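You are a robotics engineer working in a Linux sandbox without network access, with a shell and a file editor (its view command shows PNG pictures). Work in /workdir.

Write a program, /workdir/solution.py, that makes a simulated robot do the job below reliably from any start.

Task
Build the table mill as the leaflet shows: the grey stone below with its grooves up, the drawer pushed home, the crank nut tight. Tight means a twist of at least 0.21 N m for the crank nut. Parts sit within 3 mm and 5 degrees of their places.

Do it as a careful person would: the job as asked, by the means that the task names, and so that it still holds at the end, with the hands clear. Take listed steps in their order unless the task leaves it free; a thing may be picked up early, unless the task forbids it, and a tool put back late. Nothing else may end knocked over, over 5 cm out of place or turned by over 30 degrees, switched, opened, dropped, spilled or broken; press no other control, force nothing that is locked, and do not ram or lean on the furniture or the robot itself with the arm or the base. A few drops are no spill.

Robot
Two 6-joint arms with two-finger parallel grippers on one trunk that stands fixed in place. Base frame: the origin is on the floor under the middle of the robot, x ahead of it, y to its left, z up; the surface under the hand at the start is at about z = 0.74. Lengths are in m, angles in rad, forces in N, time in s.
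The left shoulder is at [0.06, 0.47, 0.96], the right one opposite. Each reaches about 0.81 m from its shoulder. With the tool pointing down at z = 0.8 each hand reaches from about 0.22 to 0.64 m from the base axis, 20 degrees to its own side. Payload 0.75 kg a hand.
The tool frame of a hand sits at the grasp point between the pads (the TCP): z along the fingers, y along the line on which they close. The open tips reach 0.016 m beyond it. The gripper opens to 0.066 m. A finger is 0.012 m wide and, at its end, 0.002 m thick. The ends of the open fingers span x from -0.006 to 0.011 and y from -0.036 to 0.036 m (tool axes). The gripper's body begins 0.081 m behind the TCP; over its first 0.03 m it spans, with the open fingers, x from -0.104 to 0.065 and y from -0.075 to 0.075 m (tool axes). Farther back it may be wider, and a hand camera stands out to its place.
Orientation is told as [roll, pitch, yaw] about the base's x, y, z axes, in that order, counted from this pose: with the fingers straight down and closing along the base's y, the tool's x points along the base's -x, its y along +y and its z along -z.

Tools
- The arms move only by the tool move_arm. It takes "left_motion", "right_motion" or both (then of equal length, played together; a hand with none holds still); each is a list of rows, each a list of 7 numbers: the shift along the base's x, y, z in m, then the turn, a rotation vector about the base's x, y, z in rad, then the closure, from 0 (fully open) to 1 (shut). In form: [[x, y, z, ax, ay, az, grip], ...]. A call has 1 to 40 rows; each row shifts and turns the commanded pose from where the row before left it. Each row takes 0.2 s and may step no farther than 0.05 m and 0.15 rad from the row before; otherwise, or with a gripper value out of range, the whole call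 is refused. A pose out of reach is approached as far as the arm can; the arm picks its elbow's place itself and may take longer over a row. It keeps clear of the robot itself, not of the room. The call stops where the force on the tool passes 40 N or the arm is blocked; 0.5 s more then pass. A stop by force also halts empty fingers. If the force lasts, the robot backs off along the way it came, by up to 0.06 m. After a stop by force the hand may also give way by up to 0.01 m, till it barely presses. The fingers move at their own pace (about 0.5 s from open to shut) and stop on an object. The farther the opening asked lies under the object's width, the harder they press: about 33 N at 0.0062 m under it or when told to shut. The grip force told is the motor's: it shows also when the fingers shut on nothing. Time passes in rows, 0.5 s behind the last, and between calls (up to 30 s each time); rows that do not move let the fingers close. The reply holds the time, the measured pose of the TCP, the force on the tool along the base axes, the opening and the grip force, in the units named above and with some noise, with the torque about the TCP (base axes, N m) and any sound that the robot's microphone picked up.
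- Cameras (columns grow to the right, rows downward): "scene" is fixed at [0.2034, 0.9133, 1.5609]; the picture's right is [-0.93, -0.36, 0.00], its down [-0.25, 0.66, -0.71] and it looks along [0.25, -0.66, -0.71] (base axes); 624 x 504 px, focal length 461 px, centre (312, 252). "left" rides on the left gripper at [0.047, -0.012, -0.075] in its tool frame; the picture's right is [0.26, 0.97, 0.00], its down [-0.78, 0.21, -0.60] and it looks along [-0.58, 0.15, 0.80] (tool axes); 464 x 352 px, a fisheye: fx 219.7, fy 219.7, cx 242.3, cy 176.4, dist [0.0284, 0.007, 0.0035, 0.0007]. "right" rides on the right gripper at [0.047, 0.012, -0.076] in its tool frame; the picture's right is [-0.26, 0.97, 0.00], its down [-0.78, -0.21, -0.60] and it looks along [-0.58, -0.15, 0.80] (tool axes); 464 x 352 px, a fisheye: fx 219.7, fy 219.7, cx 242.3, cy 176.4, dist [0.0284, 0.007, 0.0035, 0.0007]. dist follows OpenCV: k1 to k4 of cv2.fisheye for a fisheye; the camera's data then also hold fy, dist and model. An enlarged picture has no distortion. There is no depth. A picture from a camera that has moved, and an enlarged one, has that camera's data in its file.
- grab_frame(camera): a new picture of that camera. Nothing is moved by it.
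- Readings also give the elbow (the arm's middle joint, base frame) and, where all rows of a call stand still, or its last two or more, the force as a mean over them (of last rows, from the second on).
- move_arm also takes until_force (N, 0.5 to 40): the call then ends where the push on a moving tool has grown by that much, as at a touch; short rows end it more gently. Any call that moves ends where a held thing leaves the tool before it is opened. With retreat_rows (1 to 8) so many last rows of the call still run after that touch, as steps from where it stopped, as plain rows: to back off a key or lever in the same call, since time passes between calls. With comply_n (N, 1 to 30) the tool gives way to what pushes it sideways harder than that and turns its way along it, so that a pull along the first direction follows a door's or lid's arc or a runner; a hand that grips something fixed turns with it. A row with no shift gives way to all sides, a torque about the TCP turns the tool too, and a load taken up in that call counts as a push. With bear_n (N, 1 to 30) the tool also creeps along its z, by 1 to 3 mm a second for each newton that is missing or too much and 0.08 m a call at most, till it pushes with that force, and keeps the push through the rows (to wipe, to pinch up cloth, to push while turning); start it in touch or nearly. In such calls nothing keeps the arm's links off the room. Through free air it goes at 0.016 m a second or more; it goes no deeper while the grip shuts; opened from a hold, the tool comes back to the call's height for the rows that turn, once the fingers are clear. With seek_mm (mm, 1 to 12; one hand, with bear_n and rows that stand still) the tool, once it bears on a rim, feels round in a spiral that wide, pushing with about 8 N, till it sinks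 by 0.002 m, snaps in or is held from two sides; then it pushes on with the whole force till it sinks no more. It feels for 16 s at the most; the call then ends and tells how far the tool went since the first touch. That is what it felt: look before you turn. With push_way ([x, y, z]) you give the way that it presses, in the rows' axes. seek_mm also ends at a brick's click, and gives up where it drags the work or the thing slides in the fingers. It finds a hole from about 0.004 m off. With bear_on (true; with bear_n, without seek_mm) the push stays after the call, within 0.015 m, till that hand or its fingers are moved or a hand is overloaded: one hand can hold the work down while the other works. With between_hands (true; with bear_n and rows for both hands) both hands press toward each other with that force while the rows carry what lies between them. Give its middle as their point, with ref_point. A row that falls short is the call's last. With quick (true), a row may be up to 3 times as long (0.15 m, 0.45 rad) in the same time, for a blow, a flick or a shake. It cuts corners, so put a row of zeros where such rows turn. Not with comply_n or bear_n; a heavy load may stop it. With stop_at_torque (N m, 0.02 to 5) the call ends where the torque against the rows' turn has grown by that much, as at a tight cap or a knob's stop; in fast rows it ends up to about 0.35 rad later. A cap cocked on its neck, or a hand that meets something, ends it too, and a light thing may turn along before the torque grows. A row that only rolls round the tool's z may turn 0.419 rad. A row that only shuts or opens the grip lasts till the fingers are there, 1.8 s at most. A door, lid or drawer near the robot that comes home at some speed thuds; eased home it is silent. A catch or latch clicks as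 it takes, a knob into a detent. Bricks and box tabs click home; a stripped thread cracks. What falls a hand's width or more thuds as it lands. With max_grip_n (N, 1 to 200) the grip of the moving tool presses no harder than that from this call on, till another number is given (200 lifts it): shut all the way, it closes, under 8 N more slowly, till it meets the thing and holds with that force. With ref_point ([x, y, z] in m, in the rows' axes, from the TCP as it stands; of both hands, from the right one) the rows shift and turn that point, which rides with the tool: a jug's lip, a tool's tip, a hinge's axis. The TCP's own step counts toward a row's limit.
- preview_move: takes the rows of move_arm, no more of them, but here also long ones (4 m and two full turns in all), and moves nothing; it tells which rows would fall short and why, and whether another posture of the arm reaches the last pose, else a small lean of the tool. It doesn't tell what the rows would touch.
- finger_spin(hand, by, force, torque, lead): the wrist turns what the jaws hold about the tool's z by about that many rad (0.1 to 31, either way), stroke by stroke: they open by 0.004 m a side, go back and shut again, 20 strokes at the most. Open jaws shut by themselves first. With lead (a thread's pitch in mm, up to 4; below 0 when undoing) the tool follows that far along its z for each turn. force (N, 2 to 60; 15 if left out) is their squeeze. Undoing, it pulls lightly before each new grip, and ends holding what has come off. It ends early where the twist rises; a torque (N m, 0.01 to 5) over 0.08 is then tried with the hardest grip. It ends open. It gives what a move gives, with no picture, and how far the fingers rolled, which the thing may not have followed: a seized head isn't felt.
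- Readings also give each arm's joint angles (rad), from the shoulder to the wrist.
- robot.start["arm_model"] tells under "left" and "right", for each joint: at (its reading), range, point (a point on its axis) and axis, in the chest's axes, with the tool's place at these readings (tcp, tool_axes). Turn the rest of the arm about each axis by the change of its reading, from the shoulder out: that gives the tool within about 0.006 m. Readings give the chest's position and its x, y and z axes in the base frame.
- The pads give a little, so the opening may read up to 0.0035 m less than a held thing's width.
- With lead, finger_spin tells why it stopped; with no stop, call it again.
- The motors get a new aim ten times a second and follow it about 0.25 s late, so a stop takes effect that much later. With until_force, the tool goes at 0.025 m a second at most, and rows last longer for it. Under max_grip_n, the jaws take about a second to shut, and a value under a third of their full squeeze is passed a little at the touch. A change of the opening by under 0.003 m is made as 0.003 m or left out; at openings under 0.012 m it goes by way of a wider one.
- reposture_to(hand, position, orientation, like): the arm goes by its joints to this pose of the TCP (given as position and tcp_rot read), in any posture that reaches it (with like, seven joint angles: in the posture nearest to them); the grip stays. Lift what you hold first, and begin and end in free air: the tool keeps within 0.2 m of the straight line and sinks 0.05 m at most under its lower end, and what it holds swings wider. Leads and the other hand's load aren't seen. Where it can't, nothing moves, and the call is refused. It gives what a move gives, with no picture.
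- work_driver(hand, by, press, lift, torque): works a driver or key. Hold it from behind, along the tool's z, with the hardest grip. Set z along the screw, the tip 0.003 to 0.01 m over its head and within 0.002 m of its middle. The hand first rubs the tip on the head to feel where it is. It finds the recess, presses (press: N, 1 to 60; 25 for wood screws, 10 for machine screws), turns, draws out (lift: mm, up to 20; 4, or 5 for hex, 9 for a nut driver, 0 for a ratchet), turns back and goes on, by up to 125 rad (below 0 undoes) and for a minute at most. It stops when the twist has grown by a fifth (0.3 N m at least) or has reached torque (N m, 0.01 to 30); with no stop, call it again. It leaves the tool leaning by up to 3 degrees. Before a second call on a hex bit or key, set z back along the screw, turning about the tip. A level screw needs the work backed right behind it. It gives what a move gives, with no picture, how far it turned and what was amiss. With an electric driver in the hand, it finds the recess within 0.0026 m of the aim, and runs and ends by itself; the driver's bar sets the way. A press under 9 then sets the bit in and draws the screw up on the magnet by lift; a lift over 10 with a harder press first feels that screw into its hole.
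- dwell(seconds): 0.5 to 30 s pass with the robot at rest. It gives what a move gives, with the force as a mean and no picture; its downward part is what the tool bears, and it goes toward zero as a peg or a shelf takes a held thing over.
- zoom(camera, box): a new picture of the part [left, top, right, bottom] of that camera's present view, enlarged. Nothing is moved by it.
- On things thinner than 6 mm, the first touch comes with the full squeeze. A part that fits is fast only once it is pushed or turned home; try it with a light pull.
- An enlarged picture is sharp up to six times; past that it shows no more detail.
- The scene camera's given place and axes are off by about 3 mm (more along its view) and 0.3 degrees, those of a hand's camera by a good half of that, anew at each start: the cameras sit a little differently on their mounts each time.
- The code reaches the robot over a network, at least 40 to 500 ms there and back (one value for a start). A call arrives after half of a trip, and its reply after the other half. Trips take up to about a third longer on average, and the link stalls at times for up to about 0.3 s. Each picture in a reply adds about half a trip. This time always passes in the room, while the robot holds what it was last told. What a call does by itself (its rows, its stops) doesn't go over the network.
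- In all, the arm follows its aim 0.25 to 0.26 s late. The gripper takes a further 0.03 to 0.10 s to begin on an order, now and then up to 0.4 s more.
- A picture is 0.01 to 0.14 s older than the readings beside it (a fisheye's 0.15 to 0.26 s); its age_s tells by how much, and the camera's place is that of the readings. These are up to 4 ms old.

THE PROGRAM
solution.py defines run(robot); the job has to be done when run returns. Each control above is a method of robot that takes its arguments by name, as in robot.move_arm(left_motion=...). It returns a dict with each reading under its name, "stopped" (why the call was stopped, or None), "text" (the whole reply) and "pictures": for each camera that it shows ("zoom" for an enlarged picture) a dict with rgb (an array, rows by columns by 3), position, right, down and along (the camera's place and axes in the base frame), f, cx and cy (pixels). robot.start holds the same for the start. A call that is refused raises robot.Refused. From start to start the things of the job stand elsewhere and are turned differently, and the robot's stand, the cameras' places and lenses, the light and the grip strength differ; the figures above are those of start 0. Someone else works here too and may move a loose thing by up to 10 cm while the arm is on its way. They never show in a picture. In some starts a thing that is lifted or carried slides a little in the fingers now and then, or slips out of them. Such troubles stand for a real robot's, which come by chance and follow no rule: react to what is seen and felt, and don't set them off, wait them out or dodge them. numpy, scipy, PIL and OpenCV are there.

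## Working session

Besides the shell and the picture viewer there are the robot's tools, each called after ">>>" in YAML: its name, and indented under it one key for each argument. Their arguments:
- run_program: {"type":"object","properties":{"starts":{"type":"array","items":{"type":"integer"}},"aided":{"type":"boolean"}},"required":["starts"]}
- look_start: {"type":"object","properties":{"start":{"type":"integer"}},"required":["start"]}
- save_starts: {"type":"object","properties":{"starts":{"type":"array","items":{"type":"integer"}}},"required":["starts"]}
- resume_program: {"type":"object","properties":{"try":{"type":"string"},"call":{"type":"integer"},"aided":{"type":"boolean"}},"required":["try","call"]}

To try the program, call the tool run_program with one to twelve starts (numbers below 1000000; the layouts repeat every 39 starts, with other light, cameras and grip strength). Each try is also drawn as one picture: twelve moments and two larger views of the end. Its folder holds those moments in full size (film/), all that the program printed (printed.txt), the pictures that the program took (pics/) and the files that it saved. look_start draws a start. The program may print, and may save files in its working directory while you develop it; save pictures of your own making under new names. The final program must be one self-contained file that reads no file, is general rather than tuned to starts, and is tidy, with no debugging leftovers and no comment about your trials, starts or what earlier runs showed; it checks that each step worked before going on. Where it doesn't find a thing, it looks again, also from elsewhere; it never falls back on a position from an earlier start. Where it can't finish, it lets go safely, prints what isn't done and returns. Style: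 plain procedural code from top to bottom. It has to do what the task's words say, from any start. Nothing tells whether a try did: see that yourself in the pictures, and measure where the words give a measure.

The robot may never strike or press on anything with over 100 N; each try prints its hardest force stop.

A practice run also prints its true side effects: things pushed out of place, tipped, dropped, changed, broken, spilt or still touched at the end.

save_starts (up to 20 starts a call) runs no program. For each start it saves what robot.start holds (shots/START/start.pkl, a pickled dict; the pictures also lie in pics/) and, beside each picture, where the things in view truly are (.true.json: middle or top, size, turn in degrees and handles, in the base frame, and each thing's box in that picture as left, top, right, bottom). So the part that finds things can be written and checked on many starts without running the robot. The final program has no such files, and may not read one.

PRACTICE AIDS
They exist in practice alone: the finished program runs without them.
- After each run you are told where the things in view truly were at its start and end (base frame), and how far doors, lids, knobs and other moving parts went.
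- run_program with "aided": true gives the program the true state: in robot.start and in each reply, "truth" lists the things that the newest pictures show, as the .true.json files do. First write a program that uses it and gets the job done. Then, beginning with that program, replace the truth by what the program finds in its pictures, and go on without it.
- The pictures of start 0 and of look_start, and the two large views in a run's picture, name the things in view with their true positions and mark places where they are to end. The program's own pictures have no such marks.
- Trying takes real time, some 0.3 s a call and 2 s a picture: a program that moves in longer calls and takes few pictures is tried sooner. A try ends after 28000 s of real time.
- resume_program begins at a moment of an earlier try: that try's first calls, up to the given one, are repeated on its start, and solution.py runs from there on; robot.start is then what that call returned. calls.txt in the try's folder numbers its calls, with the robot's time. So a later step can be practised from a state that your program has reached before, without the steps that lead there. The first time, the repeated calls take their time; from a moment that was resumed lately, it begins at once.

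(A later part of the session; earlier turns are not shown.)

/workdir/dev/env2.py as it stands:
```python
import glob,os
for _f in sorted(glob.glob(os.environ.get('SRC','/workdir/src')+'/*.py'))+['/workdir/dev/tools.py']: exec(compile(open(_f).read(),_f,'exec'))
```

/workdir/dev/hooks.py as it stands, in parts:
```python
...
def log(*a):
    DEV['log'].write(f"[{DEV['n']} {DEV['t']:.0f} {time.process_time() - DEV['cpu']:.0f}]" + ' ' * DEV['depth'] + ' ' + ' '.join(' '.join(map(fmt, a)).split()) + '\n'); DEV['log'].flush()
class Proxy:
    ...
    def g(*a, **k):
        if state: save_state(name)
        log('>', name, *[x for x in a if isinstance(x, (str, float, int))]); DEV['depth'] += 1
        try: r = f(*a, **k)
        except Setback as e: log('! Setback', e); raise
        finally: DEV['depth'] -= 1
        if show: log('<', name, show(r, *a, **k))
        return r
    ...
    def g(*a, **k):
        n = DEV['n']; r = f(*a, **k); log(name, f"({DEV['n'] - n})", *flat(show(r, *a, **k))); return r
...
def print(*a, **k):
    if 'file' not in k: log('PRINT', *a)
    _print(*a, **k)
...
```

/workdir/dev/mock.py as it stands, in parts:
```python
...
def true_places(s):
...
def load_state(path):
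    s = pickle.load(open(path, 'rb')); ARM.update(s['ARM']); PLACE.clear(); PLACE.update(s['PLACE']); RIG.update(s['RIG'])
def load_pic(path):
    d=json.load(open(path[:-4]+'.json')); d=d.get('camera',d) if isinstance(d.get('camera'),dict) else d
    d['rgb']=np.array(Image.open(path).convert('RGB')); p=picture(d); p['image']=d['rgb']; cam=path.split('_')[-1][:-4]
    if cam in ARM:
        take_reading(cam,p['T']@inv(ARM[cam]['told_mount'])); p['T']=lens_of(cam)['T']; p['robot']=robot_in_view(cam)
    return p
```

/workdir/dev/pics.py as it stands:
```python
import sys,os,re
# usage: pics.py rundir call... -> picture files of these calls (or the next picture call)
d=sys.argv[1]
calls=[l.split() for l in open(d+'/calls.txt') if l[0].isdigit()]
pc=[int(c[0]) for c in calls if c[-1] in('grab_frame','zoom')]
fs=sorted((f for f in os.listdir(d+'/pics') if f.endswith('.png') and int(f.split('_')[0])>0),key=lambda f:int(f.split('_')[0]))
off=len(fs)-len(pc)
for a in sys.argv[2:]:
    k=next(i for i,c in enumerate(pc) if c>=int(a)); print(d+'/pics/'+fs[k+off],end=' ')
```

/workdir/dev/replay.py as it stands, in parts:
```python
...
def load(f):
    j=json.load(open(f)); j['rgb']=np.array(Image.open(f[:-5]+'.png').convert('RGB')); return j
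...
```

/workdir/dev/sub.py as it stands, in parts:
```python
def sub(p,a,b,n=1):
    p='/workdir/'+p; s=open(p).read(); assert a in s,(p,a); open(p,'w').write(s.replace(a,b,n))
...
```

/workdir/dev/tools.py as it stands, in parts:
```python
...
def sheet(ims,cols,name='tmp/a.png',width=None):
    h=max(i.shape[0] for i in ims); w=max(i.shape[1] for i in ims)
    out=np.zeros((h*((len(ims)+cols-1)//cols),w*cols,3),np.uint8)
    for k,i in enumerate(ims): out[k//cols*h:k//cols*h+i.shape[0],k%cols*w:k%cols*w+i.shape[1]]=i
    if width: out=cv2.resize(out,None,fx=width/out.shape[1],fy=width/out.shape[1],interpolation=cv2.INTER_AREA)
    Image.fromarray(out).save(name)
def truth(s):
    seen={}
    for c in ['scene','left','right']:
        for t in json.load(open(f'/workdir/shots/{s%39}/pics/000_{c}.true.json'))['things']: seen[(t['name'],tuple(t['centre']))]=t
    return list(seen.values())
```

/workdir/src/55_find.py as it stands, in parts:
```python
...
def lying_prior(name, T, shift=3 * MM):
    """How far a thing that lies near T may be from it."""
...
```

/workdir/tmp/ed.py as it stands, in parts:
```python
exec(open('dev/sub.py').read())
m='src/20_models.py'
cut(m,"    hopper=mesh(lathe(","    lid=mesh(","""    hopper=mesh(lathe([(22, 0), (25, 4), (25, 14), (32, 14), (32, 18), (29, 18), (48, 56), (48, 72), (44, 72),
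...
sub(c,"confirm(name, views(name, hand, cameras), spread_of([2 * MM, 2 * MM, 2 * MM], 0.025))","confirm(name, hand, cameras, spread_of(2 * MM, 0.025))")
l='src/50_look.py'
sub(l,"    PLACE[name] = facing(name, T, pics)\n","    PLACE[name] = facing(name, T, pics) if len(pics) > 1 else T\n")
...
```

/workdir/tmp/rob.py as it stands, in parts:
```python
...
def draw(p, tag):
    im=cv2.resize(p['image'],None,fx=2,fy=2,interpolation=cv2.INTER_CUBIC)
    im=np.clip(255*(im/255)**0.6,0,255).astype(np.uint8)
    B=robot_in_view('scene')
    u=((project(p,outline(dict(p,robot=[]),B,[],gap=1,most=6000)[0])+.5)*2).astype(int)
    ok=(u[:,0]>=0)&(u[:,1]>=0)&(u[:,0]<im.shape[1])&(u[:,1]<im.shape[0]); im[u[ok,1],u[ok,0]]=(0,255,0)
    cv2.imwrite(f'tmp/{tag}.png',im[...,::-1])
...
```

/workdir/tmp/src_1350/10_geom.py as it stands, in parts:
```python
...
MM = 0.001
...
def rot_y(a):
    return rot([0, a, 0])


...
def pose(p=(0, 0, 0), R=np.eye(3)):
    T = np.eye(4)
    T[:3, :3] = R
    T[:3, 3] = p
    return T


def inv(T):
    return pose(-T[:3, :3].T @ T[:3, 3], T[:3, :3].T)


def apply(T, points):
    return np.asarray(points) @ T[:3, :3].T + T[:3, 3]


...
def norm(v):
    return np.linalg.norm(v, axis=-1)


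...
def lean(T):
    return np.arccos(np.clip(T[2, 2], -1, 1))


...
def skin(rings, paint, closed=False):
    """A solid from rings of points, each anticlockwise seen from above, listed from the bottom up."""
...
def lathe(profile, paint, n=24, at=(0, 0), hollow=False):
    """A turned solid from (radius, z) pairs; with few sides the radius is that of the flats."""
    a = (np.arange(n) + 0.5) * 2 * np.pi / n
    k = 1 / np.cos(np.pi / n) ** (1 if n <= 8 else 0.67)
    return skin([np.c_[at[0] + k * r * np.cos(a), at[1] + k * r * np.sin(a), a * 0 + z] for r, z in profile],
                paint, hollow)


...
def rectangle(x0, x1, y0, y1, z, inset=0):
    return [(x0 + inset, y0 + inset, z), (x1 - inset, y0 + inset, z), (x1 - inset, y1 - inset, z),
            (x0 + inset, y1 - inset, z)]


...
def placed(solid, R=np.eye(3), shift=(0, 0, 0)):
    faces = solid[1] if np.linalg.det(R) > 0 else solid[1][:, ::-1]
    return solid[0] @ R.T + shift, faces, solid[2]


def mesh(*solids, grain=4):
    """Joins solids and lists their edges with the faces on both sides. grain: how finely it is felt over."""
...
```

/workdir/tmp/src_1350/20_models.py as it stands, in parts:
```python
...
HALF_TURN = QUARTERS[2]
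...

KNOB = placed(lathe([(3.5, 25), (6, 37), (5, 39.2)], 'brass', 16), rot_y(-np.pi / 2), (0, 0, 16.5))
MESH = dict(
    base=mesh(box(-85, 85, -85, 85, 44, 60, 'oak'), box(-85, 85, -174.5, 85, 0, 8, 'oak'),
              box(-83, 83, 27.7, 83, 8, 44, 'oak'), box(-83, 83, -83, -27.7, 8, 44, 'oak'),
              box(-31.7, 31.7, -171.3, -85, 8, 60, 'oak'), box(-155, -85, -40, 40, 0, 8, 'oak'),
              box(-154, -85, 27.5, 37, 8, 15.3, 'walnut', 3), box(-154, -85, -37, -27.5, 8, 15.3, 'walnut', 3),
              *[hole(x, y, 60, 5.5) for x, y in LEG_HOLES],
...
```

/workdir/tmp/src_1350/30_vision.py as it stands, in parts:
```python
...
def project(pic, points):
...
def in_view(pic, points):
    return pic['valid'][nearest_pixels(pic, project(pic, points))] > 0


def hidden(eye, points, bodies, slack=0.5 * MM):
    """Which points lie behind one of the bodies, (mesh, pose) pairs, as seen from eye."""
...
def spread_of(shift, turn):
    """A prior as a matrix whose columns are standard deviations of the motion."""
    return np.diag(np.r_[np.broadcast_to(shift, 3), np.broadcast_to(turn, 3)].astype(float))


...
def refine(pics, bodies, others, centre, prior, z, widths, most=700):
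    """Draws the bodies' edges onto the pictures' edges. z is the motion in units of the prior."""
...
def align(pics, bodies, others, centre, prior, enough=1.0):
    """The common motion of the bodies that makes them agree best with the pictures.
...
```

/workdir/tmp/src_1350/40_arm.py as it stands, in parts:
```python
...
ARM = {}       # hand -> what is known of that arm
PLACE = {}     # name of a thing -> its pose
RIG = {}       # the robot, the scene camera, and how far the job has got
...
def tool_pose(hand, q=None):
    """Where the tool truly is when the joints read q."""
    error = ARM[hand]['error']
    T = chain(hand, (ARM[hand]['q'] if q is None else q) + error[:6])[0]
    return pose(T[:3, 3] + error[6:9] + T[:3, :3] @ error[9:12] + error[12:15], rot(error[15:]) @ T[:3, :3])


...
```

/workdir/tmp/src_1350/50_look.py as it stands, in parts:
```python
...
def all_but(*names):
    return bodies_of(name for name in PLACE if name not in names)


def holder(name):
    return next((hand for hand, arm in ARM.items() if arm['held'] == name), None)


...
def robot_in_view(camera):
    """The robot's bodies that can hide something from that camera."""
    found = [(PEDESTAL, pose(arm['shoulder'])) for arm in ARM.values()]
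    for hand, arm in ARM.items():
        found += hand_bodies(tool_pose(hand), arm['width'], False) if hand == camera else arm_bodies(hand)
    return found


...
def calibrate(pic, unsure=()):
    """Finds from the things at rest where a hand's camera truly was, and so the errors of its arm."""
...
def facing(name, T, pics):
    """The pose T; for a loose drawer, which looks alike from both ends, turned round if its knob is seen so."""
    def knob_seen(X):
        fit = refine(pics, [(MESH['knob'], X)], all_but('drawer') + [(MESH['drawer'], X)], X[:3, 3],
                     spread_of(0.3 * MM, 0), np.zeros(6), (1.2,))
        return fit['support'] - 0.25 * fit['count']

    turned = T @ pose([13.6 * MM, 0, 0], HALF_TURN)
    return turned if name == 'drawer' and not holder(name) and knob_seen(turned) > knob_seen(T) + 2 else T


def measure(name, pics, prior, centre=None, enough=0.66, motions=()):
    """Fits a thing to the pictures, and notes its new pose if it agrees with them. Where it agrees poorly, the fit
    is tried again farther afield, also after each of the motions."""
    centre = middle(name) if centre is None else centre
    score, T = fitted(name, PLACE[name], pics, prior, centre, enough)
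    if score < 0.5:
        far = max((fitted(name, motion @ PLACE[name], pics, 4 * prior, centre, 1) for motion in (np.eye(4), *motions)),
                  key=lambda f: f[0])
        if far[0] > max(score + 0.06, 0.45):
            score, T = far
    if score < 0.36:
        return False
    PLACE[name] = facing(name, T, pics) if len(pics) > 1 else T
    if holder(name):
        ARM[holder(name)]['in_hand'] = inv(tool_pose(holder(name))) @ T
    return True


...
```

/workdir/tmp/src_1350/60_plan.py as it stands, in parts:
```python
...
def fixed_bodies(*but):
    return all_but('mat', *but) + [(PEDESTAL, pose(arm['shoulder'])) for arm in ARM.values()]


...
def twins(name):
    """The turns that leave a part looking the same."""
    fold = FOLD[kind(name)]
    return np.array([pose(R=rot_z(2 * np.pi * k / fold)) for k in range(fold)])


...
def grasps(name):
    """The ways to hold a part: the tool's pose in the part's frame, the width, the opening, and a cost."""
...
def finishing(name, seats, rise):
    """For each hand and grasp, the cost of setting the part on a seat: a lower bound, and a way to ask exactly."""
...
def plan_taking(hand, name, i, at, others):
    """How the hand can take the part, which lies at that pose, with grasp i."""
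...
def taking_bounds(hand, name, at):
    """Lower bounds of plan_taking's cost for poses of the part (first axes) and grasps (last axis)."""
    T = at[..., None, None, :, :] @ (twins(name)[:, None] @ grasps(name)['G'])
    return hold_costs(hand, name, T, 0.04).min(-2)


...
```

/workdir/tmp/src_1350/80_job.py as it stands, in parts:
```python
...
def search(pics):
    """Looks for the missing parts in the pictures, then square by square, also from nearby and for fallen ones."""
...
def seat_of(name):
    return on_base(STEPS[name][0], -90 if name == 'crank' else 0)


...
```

View /workdir/tmp/a.png

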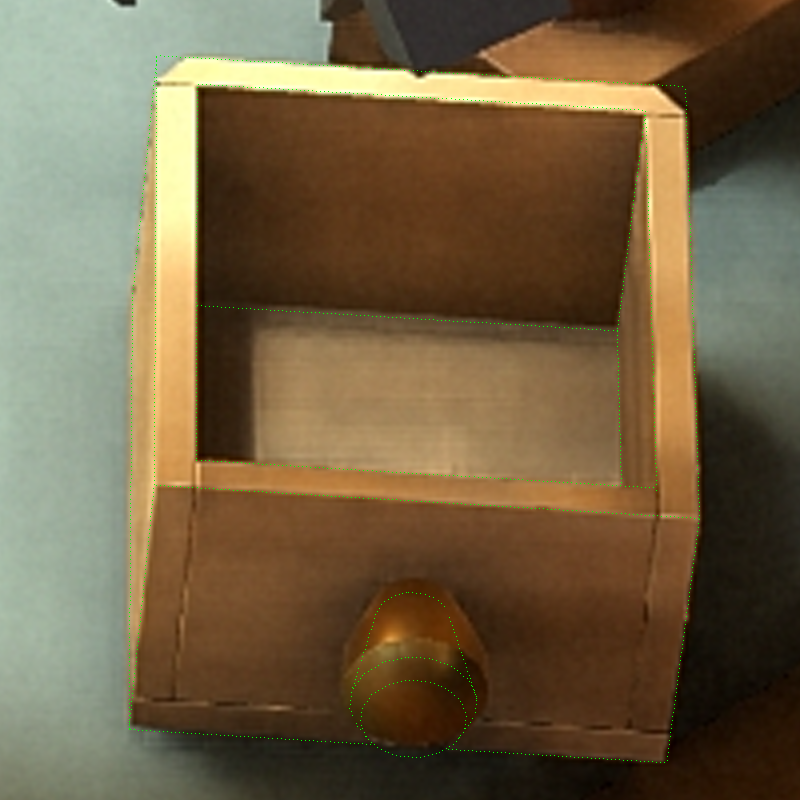

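```bash
cd /workdir && export OMP_NUM_THREADS=1 OPENBLAS_NUM_THREADS=1 && ls runs | wc -l && du -sh runs && cat > tmp/k2.py <<'EOF'
exec(open('/workdir/dev/mock.py').read())
import subprocess,re
def picfile(run, call): return subprocess.check_output(['python3','dev/pics.py',run,str(call)]).decode().split()[0]
out=[]
for run in sorted(glob.glob('runs/0[34]*_start*')):
    try: L=open(run+'/log.txt').read()
    except: continue
    m=re.search(r'\[(\d+) \d+ \d+\] +> take drawer',L)
    if not m or 'survey' not in L: continue
    n=int(m.group(1)); s=int(run.split('start')[1])
    try: load_state(f'{run}/dbg/state_{n}.pkl')
    except Exception as e: print(run,e); continue
    mm=re.search(r'\[(\d+) \d+ \d+\] +measure drawer True score \S+ ([lr]):\S+ s:',L[m.end():])
    if not mm: continue
    k=int(mm.group(1))
    if k>n+6: continue
    Tt=true_places(s)['drawer']; T=PLACE['drawer']
    wrong=T[:3,0]@Tt[:3,0]<0
    if wrong: T=T@pose([13.6*MM,0,0],HALF_TURN)
    if norm((T-Tt)[:2,3])>0.01: print(run,'far'); continue
    PLACE['drawer']=T
    hp=load_pic(picfile(run,k-1)); hp['camera']=picfile(run,k-1).split('_')[-1][:-4]; calibrate(hp,['drawer'])
    p=load_pic(picfile(run,k)); p['T']=RIG['scene']['T']; p['robot']=robot_in_view('scene')
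    measure('drawer',[hp,p],lying_prior('drawer',T))
    T2=PLACE['drawer']
    if T2[:3,0]@Tt[:3,0]<0: T2=T2@pose([13.6*MM,0,0],HALF_TURN); wrong='flipped'
    for q in (hp,p): q['maps']={}
    out.append(dict(run=run,T=T2,pics=[hp,p],others=all_but('drawer'))); print(run,wrong,flush=True)
pickle.dump(out,open('tmp/knob.pkl','wb'))
EOF
python3 tmp/k2.py
```

```text
101
8.7G	runs
runs/032_start0 False
runs/032_start12 False
runs/032_start3 far
runs/032_start8 False
runs/037_start0 False
runs/037_start100 False
runs/037_start11 False
runs/037_start14 False
runs/037_start23 False
runs/037_start26 False
runs/037_start3 far
runs/037_start31 False
runs/037_start8 False
runs/040_start43 False
runs/040_start48 False
runs/040_start58 far
runs/040_start62 False
runs/040_start73 False
runs/046_start41 False
runs/046_start44 False
runs/046_start45 flipped
runs/046_start52 False
runs/046_start54 False
runs/046_start55 False
runs/046_start56 True
runs/046_start57 False
runs/046_start59 False
```

```bash
cd /workdir && export OMP_NUM_THREADS=1 OPENBLAS_NUM_THREADS=1 && grep -n "drawer" runs/046_start56/log.txt | cut -c1-170 | head -30; cat > tmp/k3.py <<'EOF'
exec(open('/workdir/dev/mock.py').read())
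from scipy.optimize import minimize
D=pickle.load(open('tmp/knob.pkl','rb'))
ims=[]
for d in D:
    for p in d['pics']:
        c=apply(d['T'],np.array([-32,0,16.5])*MM)
        if not in_view(p,c) or hidden(p['T'][:3,3],apply(d['T'],np.array([[-39.5,0,17]])*MM),p['robot']+[(MESH['drawer'],d['T'])])[0]: continue
        sc=8; im=draw(p,[(MESH['drawer'],d['T'])],scale=sc,gap=0.7); u=((project(p,c)+.5)*sc).astype(int)
        r=int(16*MM/norm(c-p['T'][:3,3])*p['f']*sc); im=np.pad(im,((r,r),(r,r),(0,0)))[u[1]:u[1]+2*r,u[0]:u[0]+2*r]
        ims.append(cv2.resize(im,(240,240),interpolation=cv2.INTER_AREA))
sheet(ims[:30],6)
EOF
python3 tmp/k3.py
```

```text
27:[33 105 40]  measure drawer True score 0.76 s:0.84/241 s:0.83/205 s:0.83/169 l:0.59/113 moved [-0.1 0.2 0.2 -1.5 -1.1 -1.1]
43:[33 105 42] > mount drawer
45:[35 105 42]  plan_fetching (0) drawer 1.1 left tilt 15 camz 0.27 w 4.0 at [0 24 35]
46:[35 105 42]  > take drawer 0.045
49:[38 118 43]   measure drawer True score 0.70 l:0.64/220 s:0.75/300 moved [0 0.6 0.4 1.7 -1.1 1.1]
53:[42 123 43]   measure drawer True score 0.62 l:0.62/282 moved [0.3 0.2 -0.4 4.6 -11.9 1.2]
60:[54 139 45]   measure drawer True score 0.63 l:0.49/220 s:0.73/300 moved [0.4 0.7 0.8 -0.9 10.6 3.5]
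65:[59 153 48]   measure drawer True score 0.61 l:0.54/185 r:0.65/256 s:0.62/300 moved [0.4 -0.2 -0.6 1.3 -27.3 6.1]
66:[59 153 48]   OFF drawer [-1.8 2.5 40.7 6.5 -11] yaw 0.2 left
71:[68 165 54]   measure drawer True score 0.63 l:0.57/229 r:0.64/239 s:0.67/290 moved [1.4 0.1 3.9 -11.8 -353.7 -1.9]
72:[68 165 54]   OFF drawer [6.1 -3 25.3 -16.8 -367.9] yaw -0.6 left
79:[77 187 59]   measure drawer True score 0.63 l:0.62/228 r:0.60/237 s:0.66/300 moved [-0.7 -0.2 -0.4 4.9 26.1 -1.6]
84:[82 194 61]   measure drawer True score 0.63 l:0.62/228 r:0.59/243 s:0.66/300 moved [-0.1 0 -0.3 -2 -0.8 -0.1]
91:[89 203 63]   measure drawer True score 0.60 l:0.57/226 r:0.58/250 s:0.64/300 moved [0.2 0.1 -0.2 4.2 1.5 -1.1]
98:[98 216 64]   measure drawer True score 0.70 l:0.68/219 r:0.69/281 s:0.73/300 moved [13.8 0 0.1 24 6.5 3140.7]
99:[98 216 64]  plan_fetching (0) drawer 0.9 left tilt 8 camz 0.13 w 4.0 at [-8.8 -24 35.6]
100:[98 216 64]  > take drawer 0.045
103:[101 222 65]   measure drawer True score 0.66 l:0.62/298 s:0.70/300 moved [0.1 -0.4 -0.4 -3.1 -3.8 -0.6]
107:[106 229 65]   measure drawer True score 0.64 l:0.64/300 moved [-0.2 0 0.5 -3.7 1.7 -1.3]
114:[115 241 66]   measure drawer True score 0.66 l:0.58/292 s:0.73/300 moved [0.1 0.2 0.4 6.3 -4.4 3.6]
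120:[122 262 68]   measure drawer True score 0.70 l:0.73/289 r:0.63/226 s:0.74/300 moved [0.1 0 -0.2 -3.6 -8.7 -0.7]
121:[122 262 68]   OFF drawer [0.4 -1.5 38.9 -7 -10.2] yaw 0.4 left
126:[127 268 68]   measure drawer True score 0.66 l:0.62/288 r:0.62/235 s:0.75/300 moved [-0.2 0.1 -0.3 -2.1 1.2 -0.8]
127:[127 268 68]   OFF drawer [-1.3 -0.7 18.7 -9.2 -3.5] yaw -0.1 left
134:[136 277 69]   measure drawer True score 0.66 l:0.68/289 r:0.57/200 s:0.71/300 moved [0.3 0 -0.1 4.4 -4.3 0.7]
135:[136 277 69]   OFF drawer [-0.2 -0.3 0.4 -2.4 -6.9] yaw 0.0 left
142:[146 290 69]   measure drawer True score 0.71 l:0.70/294 r:0.67/300 s:0.75/300 moved [-1.3 -2.4 0.1 0.6 4.6 0.5]
143:[146 290 69]   OFF drawer [-0.3 -0.4 0.1 1.9 -2.2] yaw -0.0 free
145:[147 290 69] > push_drawer
156:[170 329 73]  measure drawer True score 0.54 l:0.44/117 r:0.61/110 s:0.59/118 moved [2.4 -0.9 0.3 -1.2 1.5 0.8]
```

View /workdir/tmp/a.png

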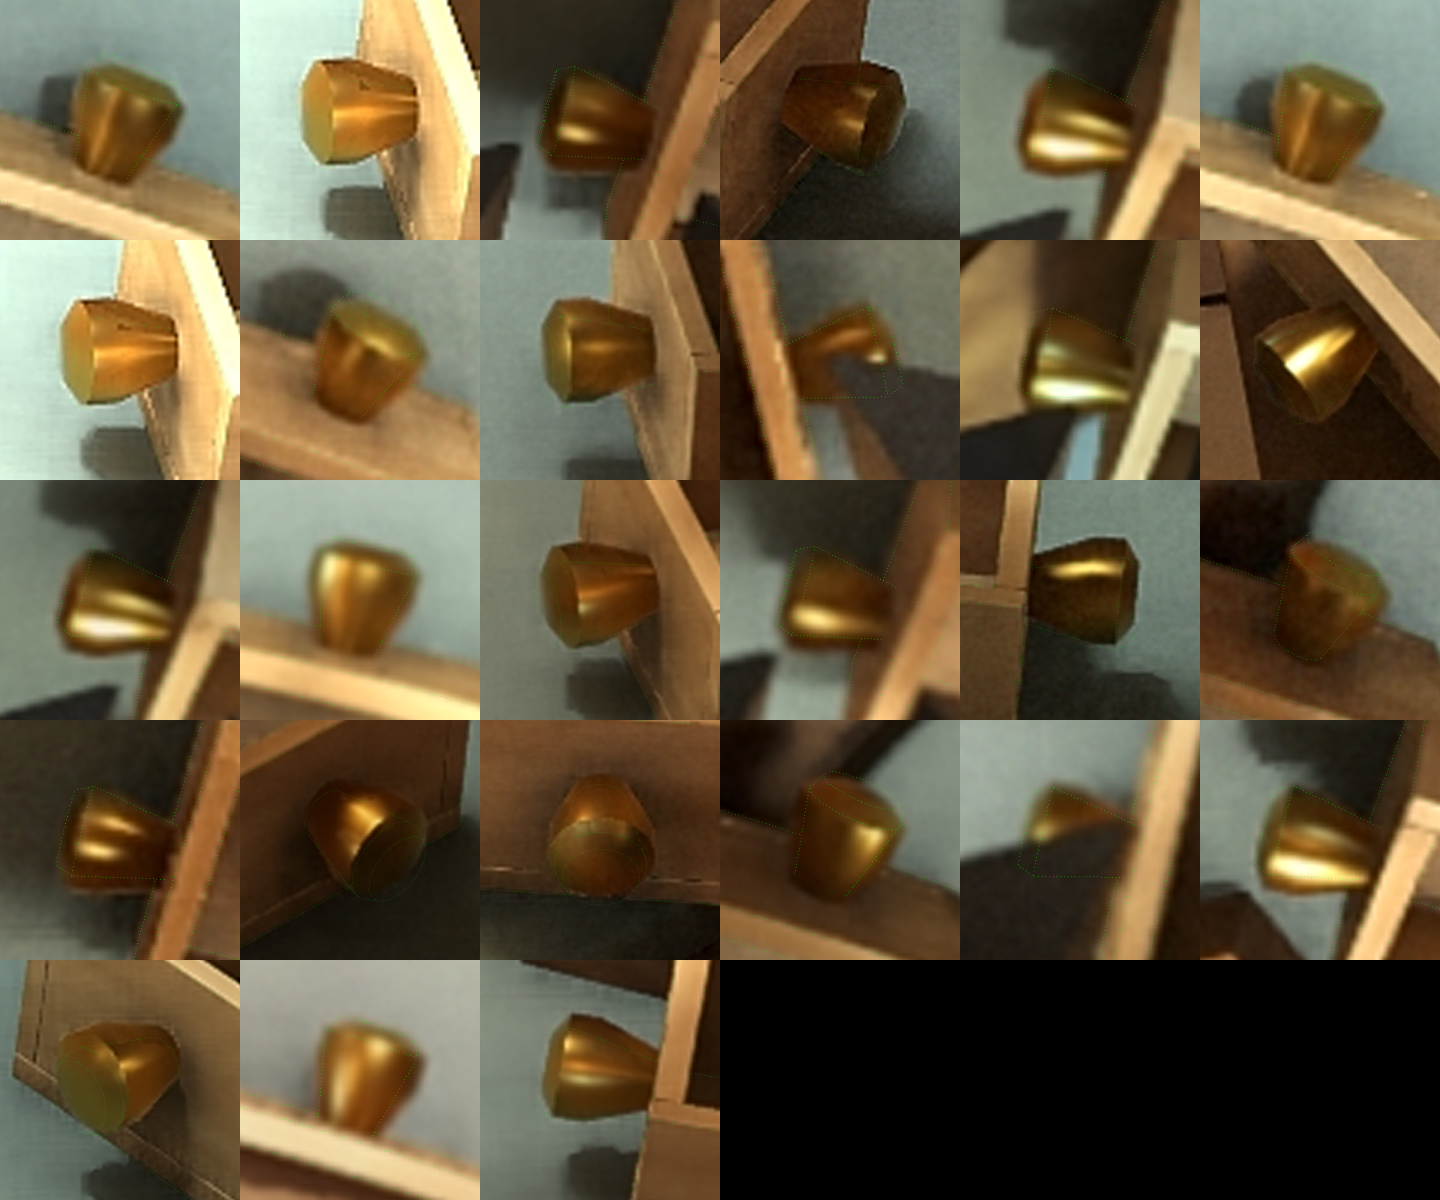

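```bash
cd /workdir && export OMP_NUM_THREADS=1 OPENBLAS_NUM_THREADS=1 && cat > tmp/k4.py <<'EOF'
exec(open('/workdir/dev/mock.py').read())
from scipy.optimize import minimize
D=pickle.load(open('tmp/knob.pkl','rb'))
box_=mesh(skin([rectangle(-25.2, 38.8, -26, 26, z, inset) for z, inset in ((0, 0), (32, 0), (32, 4), (3, 4))],'maple'))
def knob(v): return mesh(placed(lathe([(v[0], 25), (v[1], v[2]), (v[3], v[4]), (v[5],v[6])], 'brass', 16), rot_y(-np.pi / 2), (0, 0, v[7])))
def sc(m,d,X):
    f=refine(d['pics'],[(m,X)],d['others']+[(box_,X)],X[:3,3],spread_of(0.3*MM,0),np.zeros(6),(1.2,)); return f['support'],f['count']
def cost(v):
    m=knob(v); r=np.array([sc(m,d,d['T']) for d in D[::2]]); return -r[:,0].sum()/r[:,1].sum()
v=np.array([4,6,31,7,36,5,38.6,17.])
print(cost(np.array([3.5,4.75,31,6,37,5,39.2,16.5])),cost(v))
for step in (0.5,0.25):
  for it in range(2):
    for i in range(8):
        c0=cost(v)
        for s in (step,-step):
            while True:
                w=v.copy(); w[i]+=s; c=cost(w)
                if c<c0-1e-4: v,c0=w,c
                else: break
    print(v,c0,flush=True)
m=knob(v)
for d in D:
    X=d['T']; Y=X@pose([13.6*MM,0,0],HALF_TURN)
    a,b=sc(m,d,X),sc(m,d,Y); print(d['run'],np.round(a,1),np.round(b,1),round(a[0]-.25*a[1]-b[0]+.25*b[1],1))
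EOF
python3 tmp/k4.py
```

```text
-0.3444915962130426 -0.3812940951997926
[ 4.   6.  31.   7.  37.5  4.5 38.6 18. ] -0.5254531462687753
[ 4.5  6.  31.   7.  37.5  4.  38.6 18. ] -0.5307595881542259
[ 4.5   6.   31.    7.   37.5   4.   38.6  17.75] -0.5323779488402123
[ 4.5   6.   31.    7.   37.5   4.25 38.6  17.75] -0.5350515468544569
runs/032_start0 [40.1 71. ] [ 1. 26.] 27.8
runs/032_start12 [37. 76.] [ 5.5 34. ] 21.0
runs/032_start8 [13.6 29. ] [ 1.7 46. ] 16.1
runs/037_start0 [37.6 70. ] [ 0.9 26. ] 25.7
runs/037_start100 [42.8 71. ] [ 0.4 34. ] 33.1
runs/037_start11 [23.3 39. ] [ 1.4 70. ] 29.6
runs/037_start14 [16. 34.] [ 0.7 57. ] 21.1
runs/037_start23 [12. 26.] [ 4. 86.] 23.0
runs/037_start26 [38. 77.] [ 0.3 41. ] 28.7
runs/037_start31 [11.3 38. ] [ 4.3 73. ] 15.8
runs/037_start8 [13.6 29. ] [ 2.1 43. ] 15.0
runs/040_start43 [45.9 80. ] [ 0.8 34. ] 33.6
runs/040_start48 [34.9 72. ] [ 8.2 46. ] 20.2
runs/040_start62 [ 0.8 12. ] [ 1.2 27. ] 3.3
runs/040_start73 [32.7 51. ] [ 1.5 59. ] 33.2
runs/046_start41 [35.5 81. ] [ 0.9 25. ] 20.6
runs/046_start44 [0. 0.] [ 0. 12.] 3.0
runs/046_start45 [27.3 64. ] [0. 8.] 13.3
runs/046_start52 [19.6 52. ] [ 1.8 56. ] 18.8
runs/046_start54 [32.8 66. ] [ 6.6 51. ] 22.5
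runs/046_start55 [23.2 40. ] [ 1.6 42. ] 22.2
runs/046_start56 [25.6 68. ] [ 3.1 34. ] 14.1
runs/046_start57 [41. 64.] [ 0.4 56. ] 38.6
runs/046_start59 [44.1 65. ] [ 2.8 52. ] 38.0
```

```bash
cd /workdir && export OMP_NUM_THREADS=1 OPENBLAS_NUM_THREADS=1 && cat > tmp/e1.py <<'EOF'
exec(open('dev/sub.py').read())
sub('src/20_models.py', "KNOB = placed(lathe([(3.5, 25), (6, 37), (5, 39.2)], 'brass', 16), rot_y(-np.pi / 2), (0, 0, 16.5))",
"KNOB = placed(lathe([(4.3, 25), (6, 31), (7, 37.5), (4.3, 38.8)], 'brass', 16), rot_y(-np.pi / 2), (0, 0, 17.8))")
sub('src/50_look.py', '''"""The pose T; for a loose drawer, which looks alike from both ends, turned round if its knob is seen so."""''',
'''"""The pose T; for the drawer, which looks alike from both ends, turned round if its knob is seen so."""''')
sub('src/50_look.py', """    turned = T @ pose([13.6 * MM, 0, 0], HALF_TURN)
    return turned if name == 'drawer' and not holder(name) and knob_seen(turned) > knob_seen(T) + 2 else T""",
"""    turned, margin = T @ pose([13.6 * MM, 0, 0], HALF_TURN), 8 if holder(name) else 2
    return turned if name == 'drawer' and knob_seen(turned) > knob_seen(T) + margin else T""")
sub('src/50_look.py', "ARM[holder(name)]['in_hand'] = inv(tool_pose(holder(name))) @ T", "ARM[holder(name)]['in_hand'] = inv(tool_pose(holder(name))) @ PLACE[name]")
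EOF
python3 tmp/e1.py; sed -n 211,232p runs/046_start45/log.txt | cut -c1-170; cat > tmp/b1.py <<'EOF'
exec(open('/workdir/dev/mock.py').read())
for st in ('runs/046_start45/dbg/state_231.pkl','runs/046_start55/dbg/state_142.pkl'):
    load_state(st); name='bed'
    print(st, PLACE['bed'][:3,3], lean(PLACE['bed']), PLACE['base'][:3,3], {h:ARM[h]['shoulder'] for h in ARM}, ARM['left']['home'][:3,3], ARM['left']['error'][:12])
    seats=seat_of(name)@twins(name); g=grasps(name)
    fin=finishing(name,seats,0.028)
    for hand in ARM:
        b=taking_bounds(hand,name,PLACE[name]); print(hand,np.round(b,1),np.round(fin[0][hand],1))
    print([round(np.degrees(np.arccos(-G[2,2]))) for G in g['G']])
    for i in range(len(g['G'])): print(i, plan_taking('left',name,i,PLACE[name],fixed_bodies(name))[0], fin[1]('left',i))
EOF
python3 tmp/b1.py
```

```text
[214 429 107] > mount bed
[217 429 108]  measure runner False score 0.01 s:0.01/300 moved [0 0 0 0 0 0]
[217 429 108]  all_in_place (3) False
[217 429 108]  > take_stock
[218 445 110]   travel (1) left [3.5 -1.5 0.5 2.9 0.3 -1]
[219 449 110]   travel (1) right [2.5 0 -3 -0.4 0.9 0.7]
[220 449 110]   check_base 0.79/110 [0 0 0]
[231 449 114]   measure spindle True score 0.65 s:0.62/38 s:0.65/37 s:0.67/41 moved [0.2 -0.1 0 -0.4 -0.3 0]
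[231 449 118]   measure runner False score 0.01 s:0.01/287 s:0.01/270 s:0.01/294 s:0.01/223 moved [0 0 0 0 0 0]
[231 449 119]   measure case True score 0.74 s:0.73/300 s:0.75/300 s:0.75/300 moved [0.6 -0.1 -0.4 0.4 -0.4 -0.4]
[231 449 119]   measure damsel True score 0.66 s:0.66/107 s:0.66/102 s:0.67/105 moved [0.2 0 0 1 0.7 0]
[231 449 119]   measure leg1 True score 0.81 s:0.82/124 s:0.81/113 s:0.81/135 moved [0.2 -0.1 -0.1 0.3 0 0]
[231 449 119]   measure leg2 True score 0.78 s:0.78/122 s:0.76/109 s:0.80/132 moved [0.3 -0.2 -0.1 0.3 -0.4 0]
[231 449 119]   measure leg3 True score 0.77 s:0.75/118 s:0.79/110 s:0.77/128 moved [0.2 -0.1 -0.1 0.6 0.5 0]
[231 449 119]   measure leg4 True score 0.77 s:0.76/119 s:0.78/103 s:0.77/119 moved [0.2 -0.2 -0.1 -0.1 0.2 0]
[231 449 119]   measure frame True score 0.78 s:0.79/300 s:0.76/300 s:0.80/300 s:0.79/300 moved [0 0.1 0.1 0 0 -0.1]
[231 449 119]   measure hopper True score 0.71 s:0.72/300 s:0.72/300 s:0.71/300 s:0.69/300 moved [-0.3 0.4 0.5 1.1 -0.8 -0.1]
[231 449 119]   measure crank True score 0.75 s:0.75/229 s:0.74/223 moved [0.2 -0.1 -0.1 -1.6 -0.5 0.2]
[231 449 120]   measure lid True score 0.82 s:0.88/196 s:0.85/235 s:0.70/217 s:0.87/201 moved [0.2 -0.2 -0.1 -0.2 0 0.1]
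[231 449 120]   measure nut True score 0.78 s:0.78/87 s:0.79/78 s:0.78/71 s:0.77/84 moved [0.1 0 0 -2.1 1.4 -3.7]
[231 449 123]  plan_fetching (0) bed inf None
[231 449 123]  ! Setback no hand can get at the bed
runs/046_start45/dbg/state_231.pkl [0.6129 0.3314 0.7748] 3.1222732785060794 [0.54   0.1561 0.752 ] {'left': array([0.0601, 0.47  , 0.96  ]), 'right': array([ 0.0601, -0.47  ,  0.96  ])} [0.1962 0.7374 1.13  ] [ 0.0115 -0.0007  0.0071 -0.0255 -0.0267 -0.0303 -0.0069  0.      0.0021 -0.0007  0.0008 -0.0007]
left [inf inf inf inf inf inf inf inf inf inf inf inf inf inf inf inf] [2.6 1.1 1.4 0.6 0.7 0.4 0.4 0.4 0.4 0.4 0.4 0.7 0.6 1.4 1.1 2.6]
right [inf inf inf inf inf inf inf inf inf inf inf inf inf inf inf inf] [inf inf inf inf inf inf inf inf inf inf inf inf inf inf inf inf]
[30, 23, 23, 15, 15, 8, 8, 0, 0, 8, 8, 15, 15, 23, 23, 30]
0 inf 4.060980403432114
1 inf 4.860008380442599
2 inf 3.010604462387071
3 inf 4.477767881548136
4 inf 4.240062246727039
5 inf 3.880718249104925
6 inf 3.6881819424531934
7 inf 3.2388752821808757
8 inf 3.2104191564240834
9 inf 3.6990574036561834
10 inf 3.779119840169062
11 inf 3.86355019570026
12 inf 4.008264514752821
13 inf 2.927022553135978
14 inf 4.842590433043099
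15 inf 3.9693913241877623
runs/046_start55/dbg/state_142.pkl [0.5693 0.3297 0.7317] 0.07641246087117534 [0.5201 0.11   0.752 ] {'left': array([0.0598, 0.47  , 0.9597]), 'right': array([ 0.0598, -0.47  ,  0.9597])} [-0.0372  0.7539  1.1297] [-0.0034  0.0048  0.0004  0.0122 -0.0626  0.0261 -0.0166  0.0049  0.0016  0.0017  0.0003 -0.0008]
left [2.1 1.3 1.2 0.8 0.7 0.4 0.5 0.2 0.2 0.3 0.4 0.7 0.8 1.2 1.3 2. ] [2.6 1.1 1.5 0.7 0.8 0.8 0.7 1.1 1.1 0.7 0.8 0.8 0.7 1.5 1.1 2.6]
right [inf inf inf inf inf inf inf inf inf inf inf inf inf inf inf inf] [inf inf inf inf inf inf inf inf inf inf inf inf inf inf inf inf]
[30, 23, 23, 15, 15, 8, 8, 0, 0, 8, 8, 15, 15, 23, 23, 30]
0 inf 3.941155859027947
1 inf 4.917077992909885
2 inf 3.122893315981195
3 inf 4.635277054552248
4 inf 4.219787778546753
5 inf 4.440272339666123
6 inf 4.009351280004728
7 inf 4.186677405373283
8 inf 4.217869587390463
9 inf 4.0302630074305945
10 inf 4.398404600266987
11 inf 4.137927982307078
12 inf 4.167529976131641
13 inf 3.051147154588958
14 inf 4.924995645361239
15 inf 3.9720371245611
```

```bash
cd /workdir && export OMP_NUM_THREADS=1 OPENBLAS_NUM_THREADS=1 && cat > tmp/b2.py <<'EOF'
exec(open('/workdir/dev/mock.py').read())
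import subprocess
def picfile(run, call): return subprocess.check_output(['python3','dev/pics.py',run,str(call)]).decode().split()[0]
print([(s,t['name'][:3],t['tilt']) for s in range(39) for t in truth(s) if t['name'] in('bed stone','runner stone') and t['tilt']])
print([t for t in truth(6) if 'bed' in t['name']])
run='runs/046_start45'
load_state(run+'/dbg/state_72.pkl'); T=PLACE['bed']; m=MESH['bed']
U=pose([.612,.331,.752]); ims=[]
for c in range(86,94):
    p=load_pic(picfile(run,c)); p['T']=RIG['scene']['T']
    if not in_view(p,T[:3,3]) : continue
    u=project(p,apply(U,m['centre']))
    if min(u)<40 or u[0]>580 or u[1]>460: continue
    print(c,u)
    for X in (U,T):
        f=align([p],[(m,X)],all_but('bed'),apply(X,m['centre']),lying_prior('bed',X)); print(f['score'],f['count'],(f['motion']@X)[:3,3])
        im=draw(p,[(m,f['motion']@X)],scale=4); v=(u*4).astype(int); ims.append(np.pad(im,((300,300),(300,300),(0,0)))[v[1]:v[1]+600,v[0]:v[0]+600])
sheet(ims[:4],2)
EOF
python3 tmp/b2.py
```

```text
[(10, 'bed', 13)]
[{'name': 'bed stone', 'centre': [0.612, 0.331, 0.764], 'size': [0.1, 0.1, 0.024], 'yaw': -160.0, 'tilt': 0, 'foot_top_z': [0.752, 0.776]}]
88 [ 72.6671 141.8878]
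0.805453915852165 225 [0.6112 0.3323 0.7516]
0.698857960536935 279 [0.6118 0.332  0.7758]
92 [240.1587 311.8402]
0.8140908180571711 262 [0.6105 0.3325 0.7521]
0.659219021697192 313 [0.6117 0.3319 0.7759]
93 [497.8482 168.4855]
0.8210512807841124 251 [0.6112 0.3323 0.7516]
0.6610448148499319 296 [0.6121 0.3318 0.7755]
```

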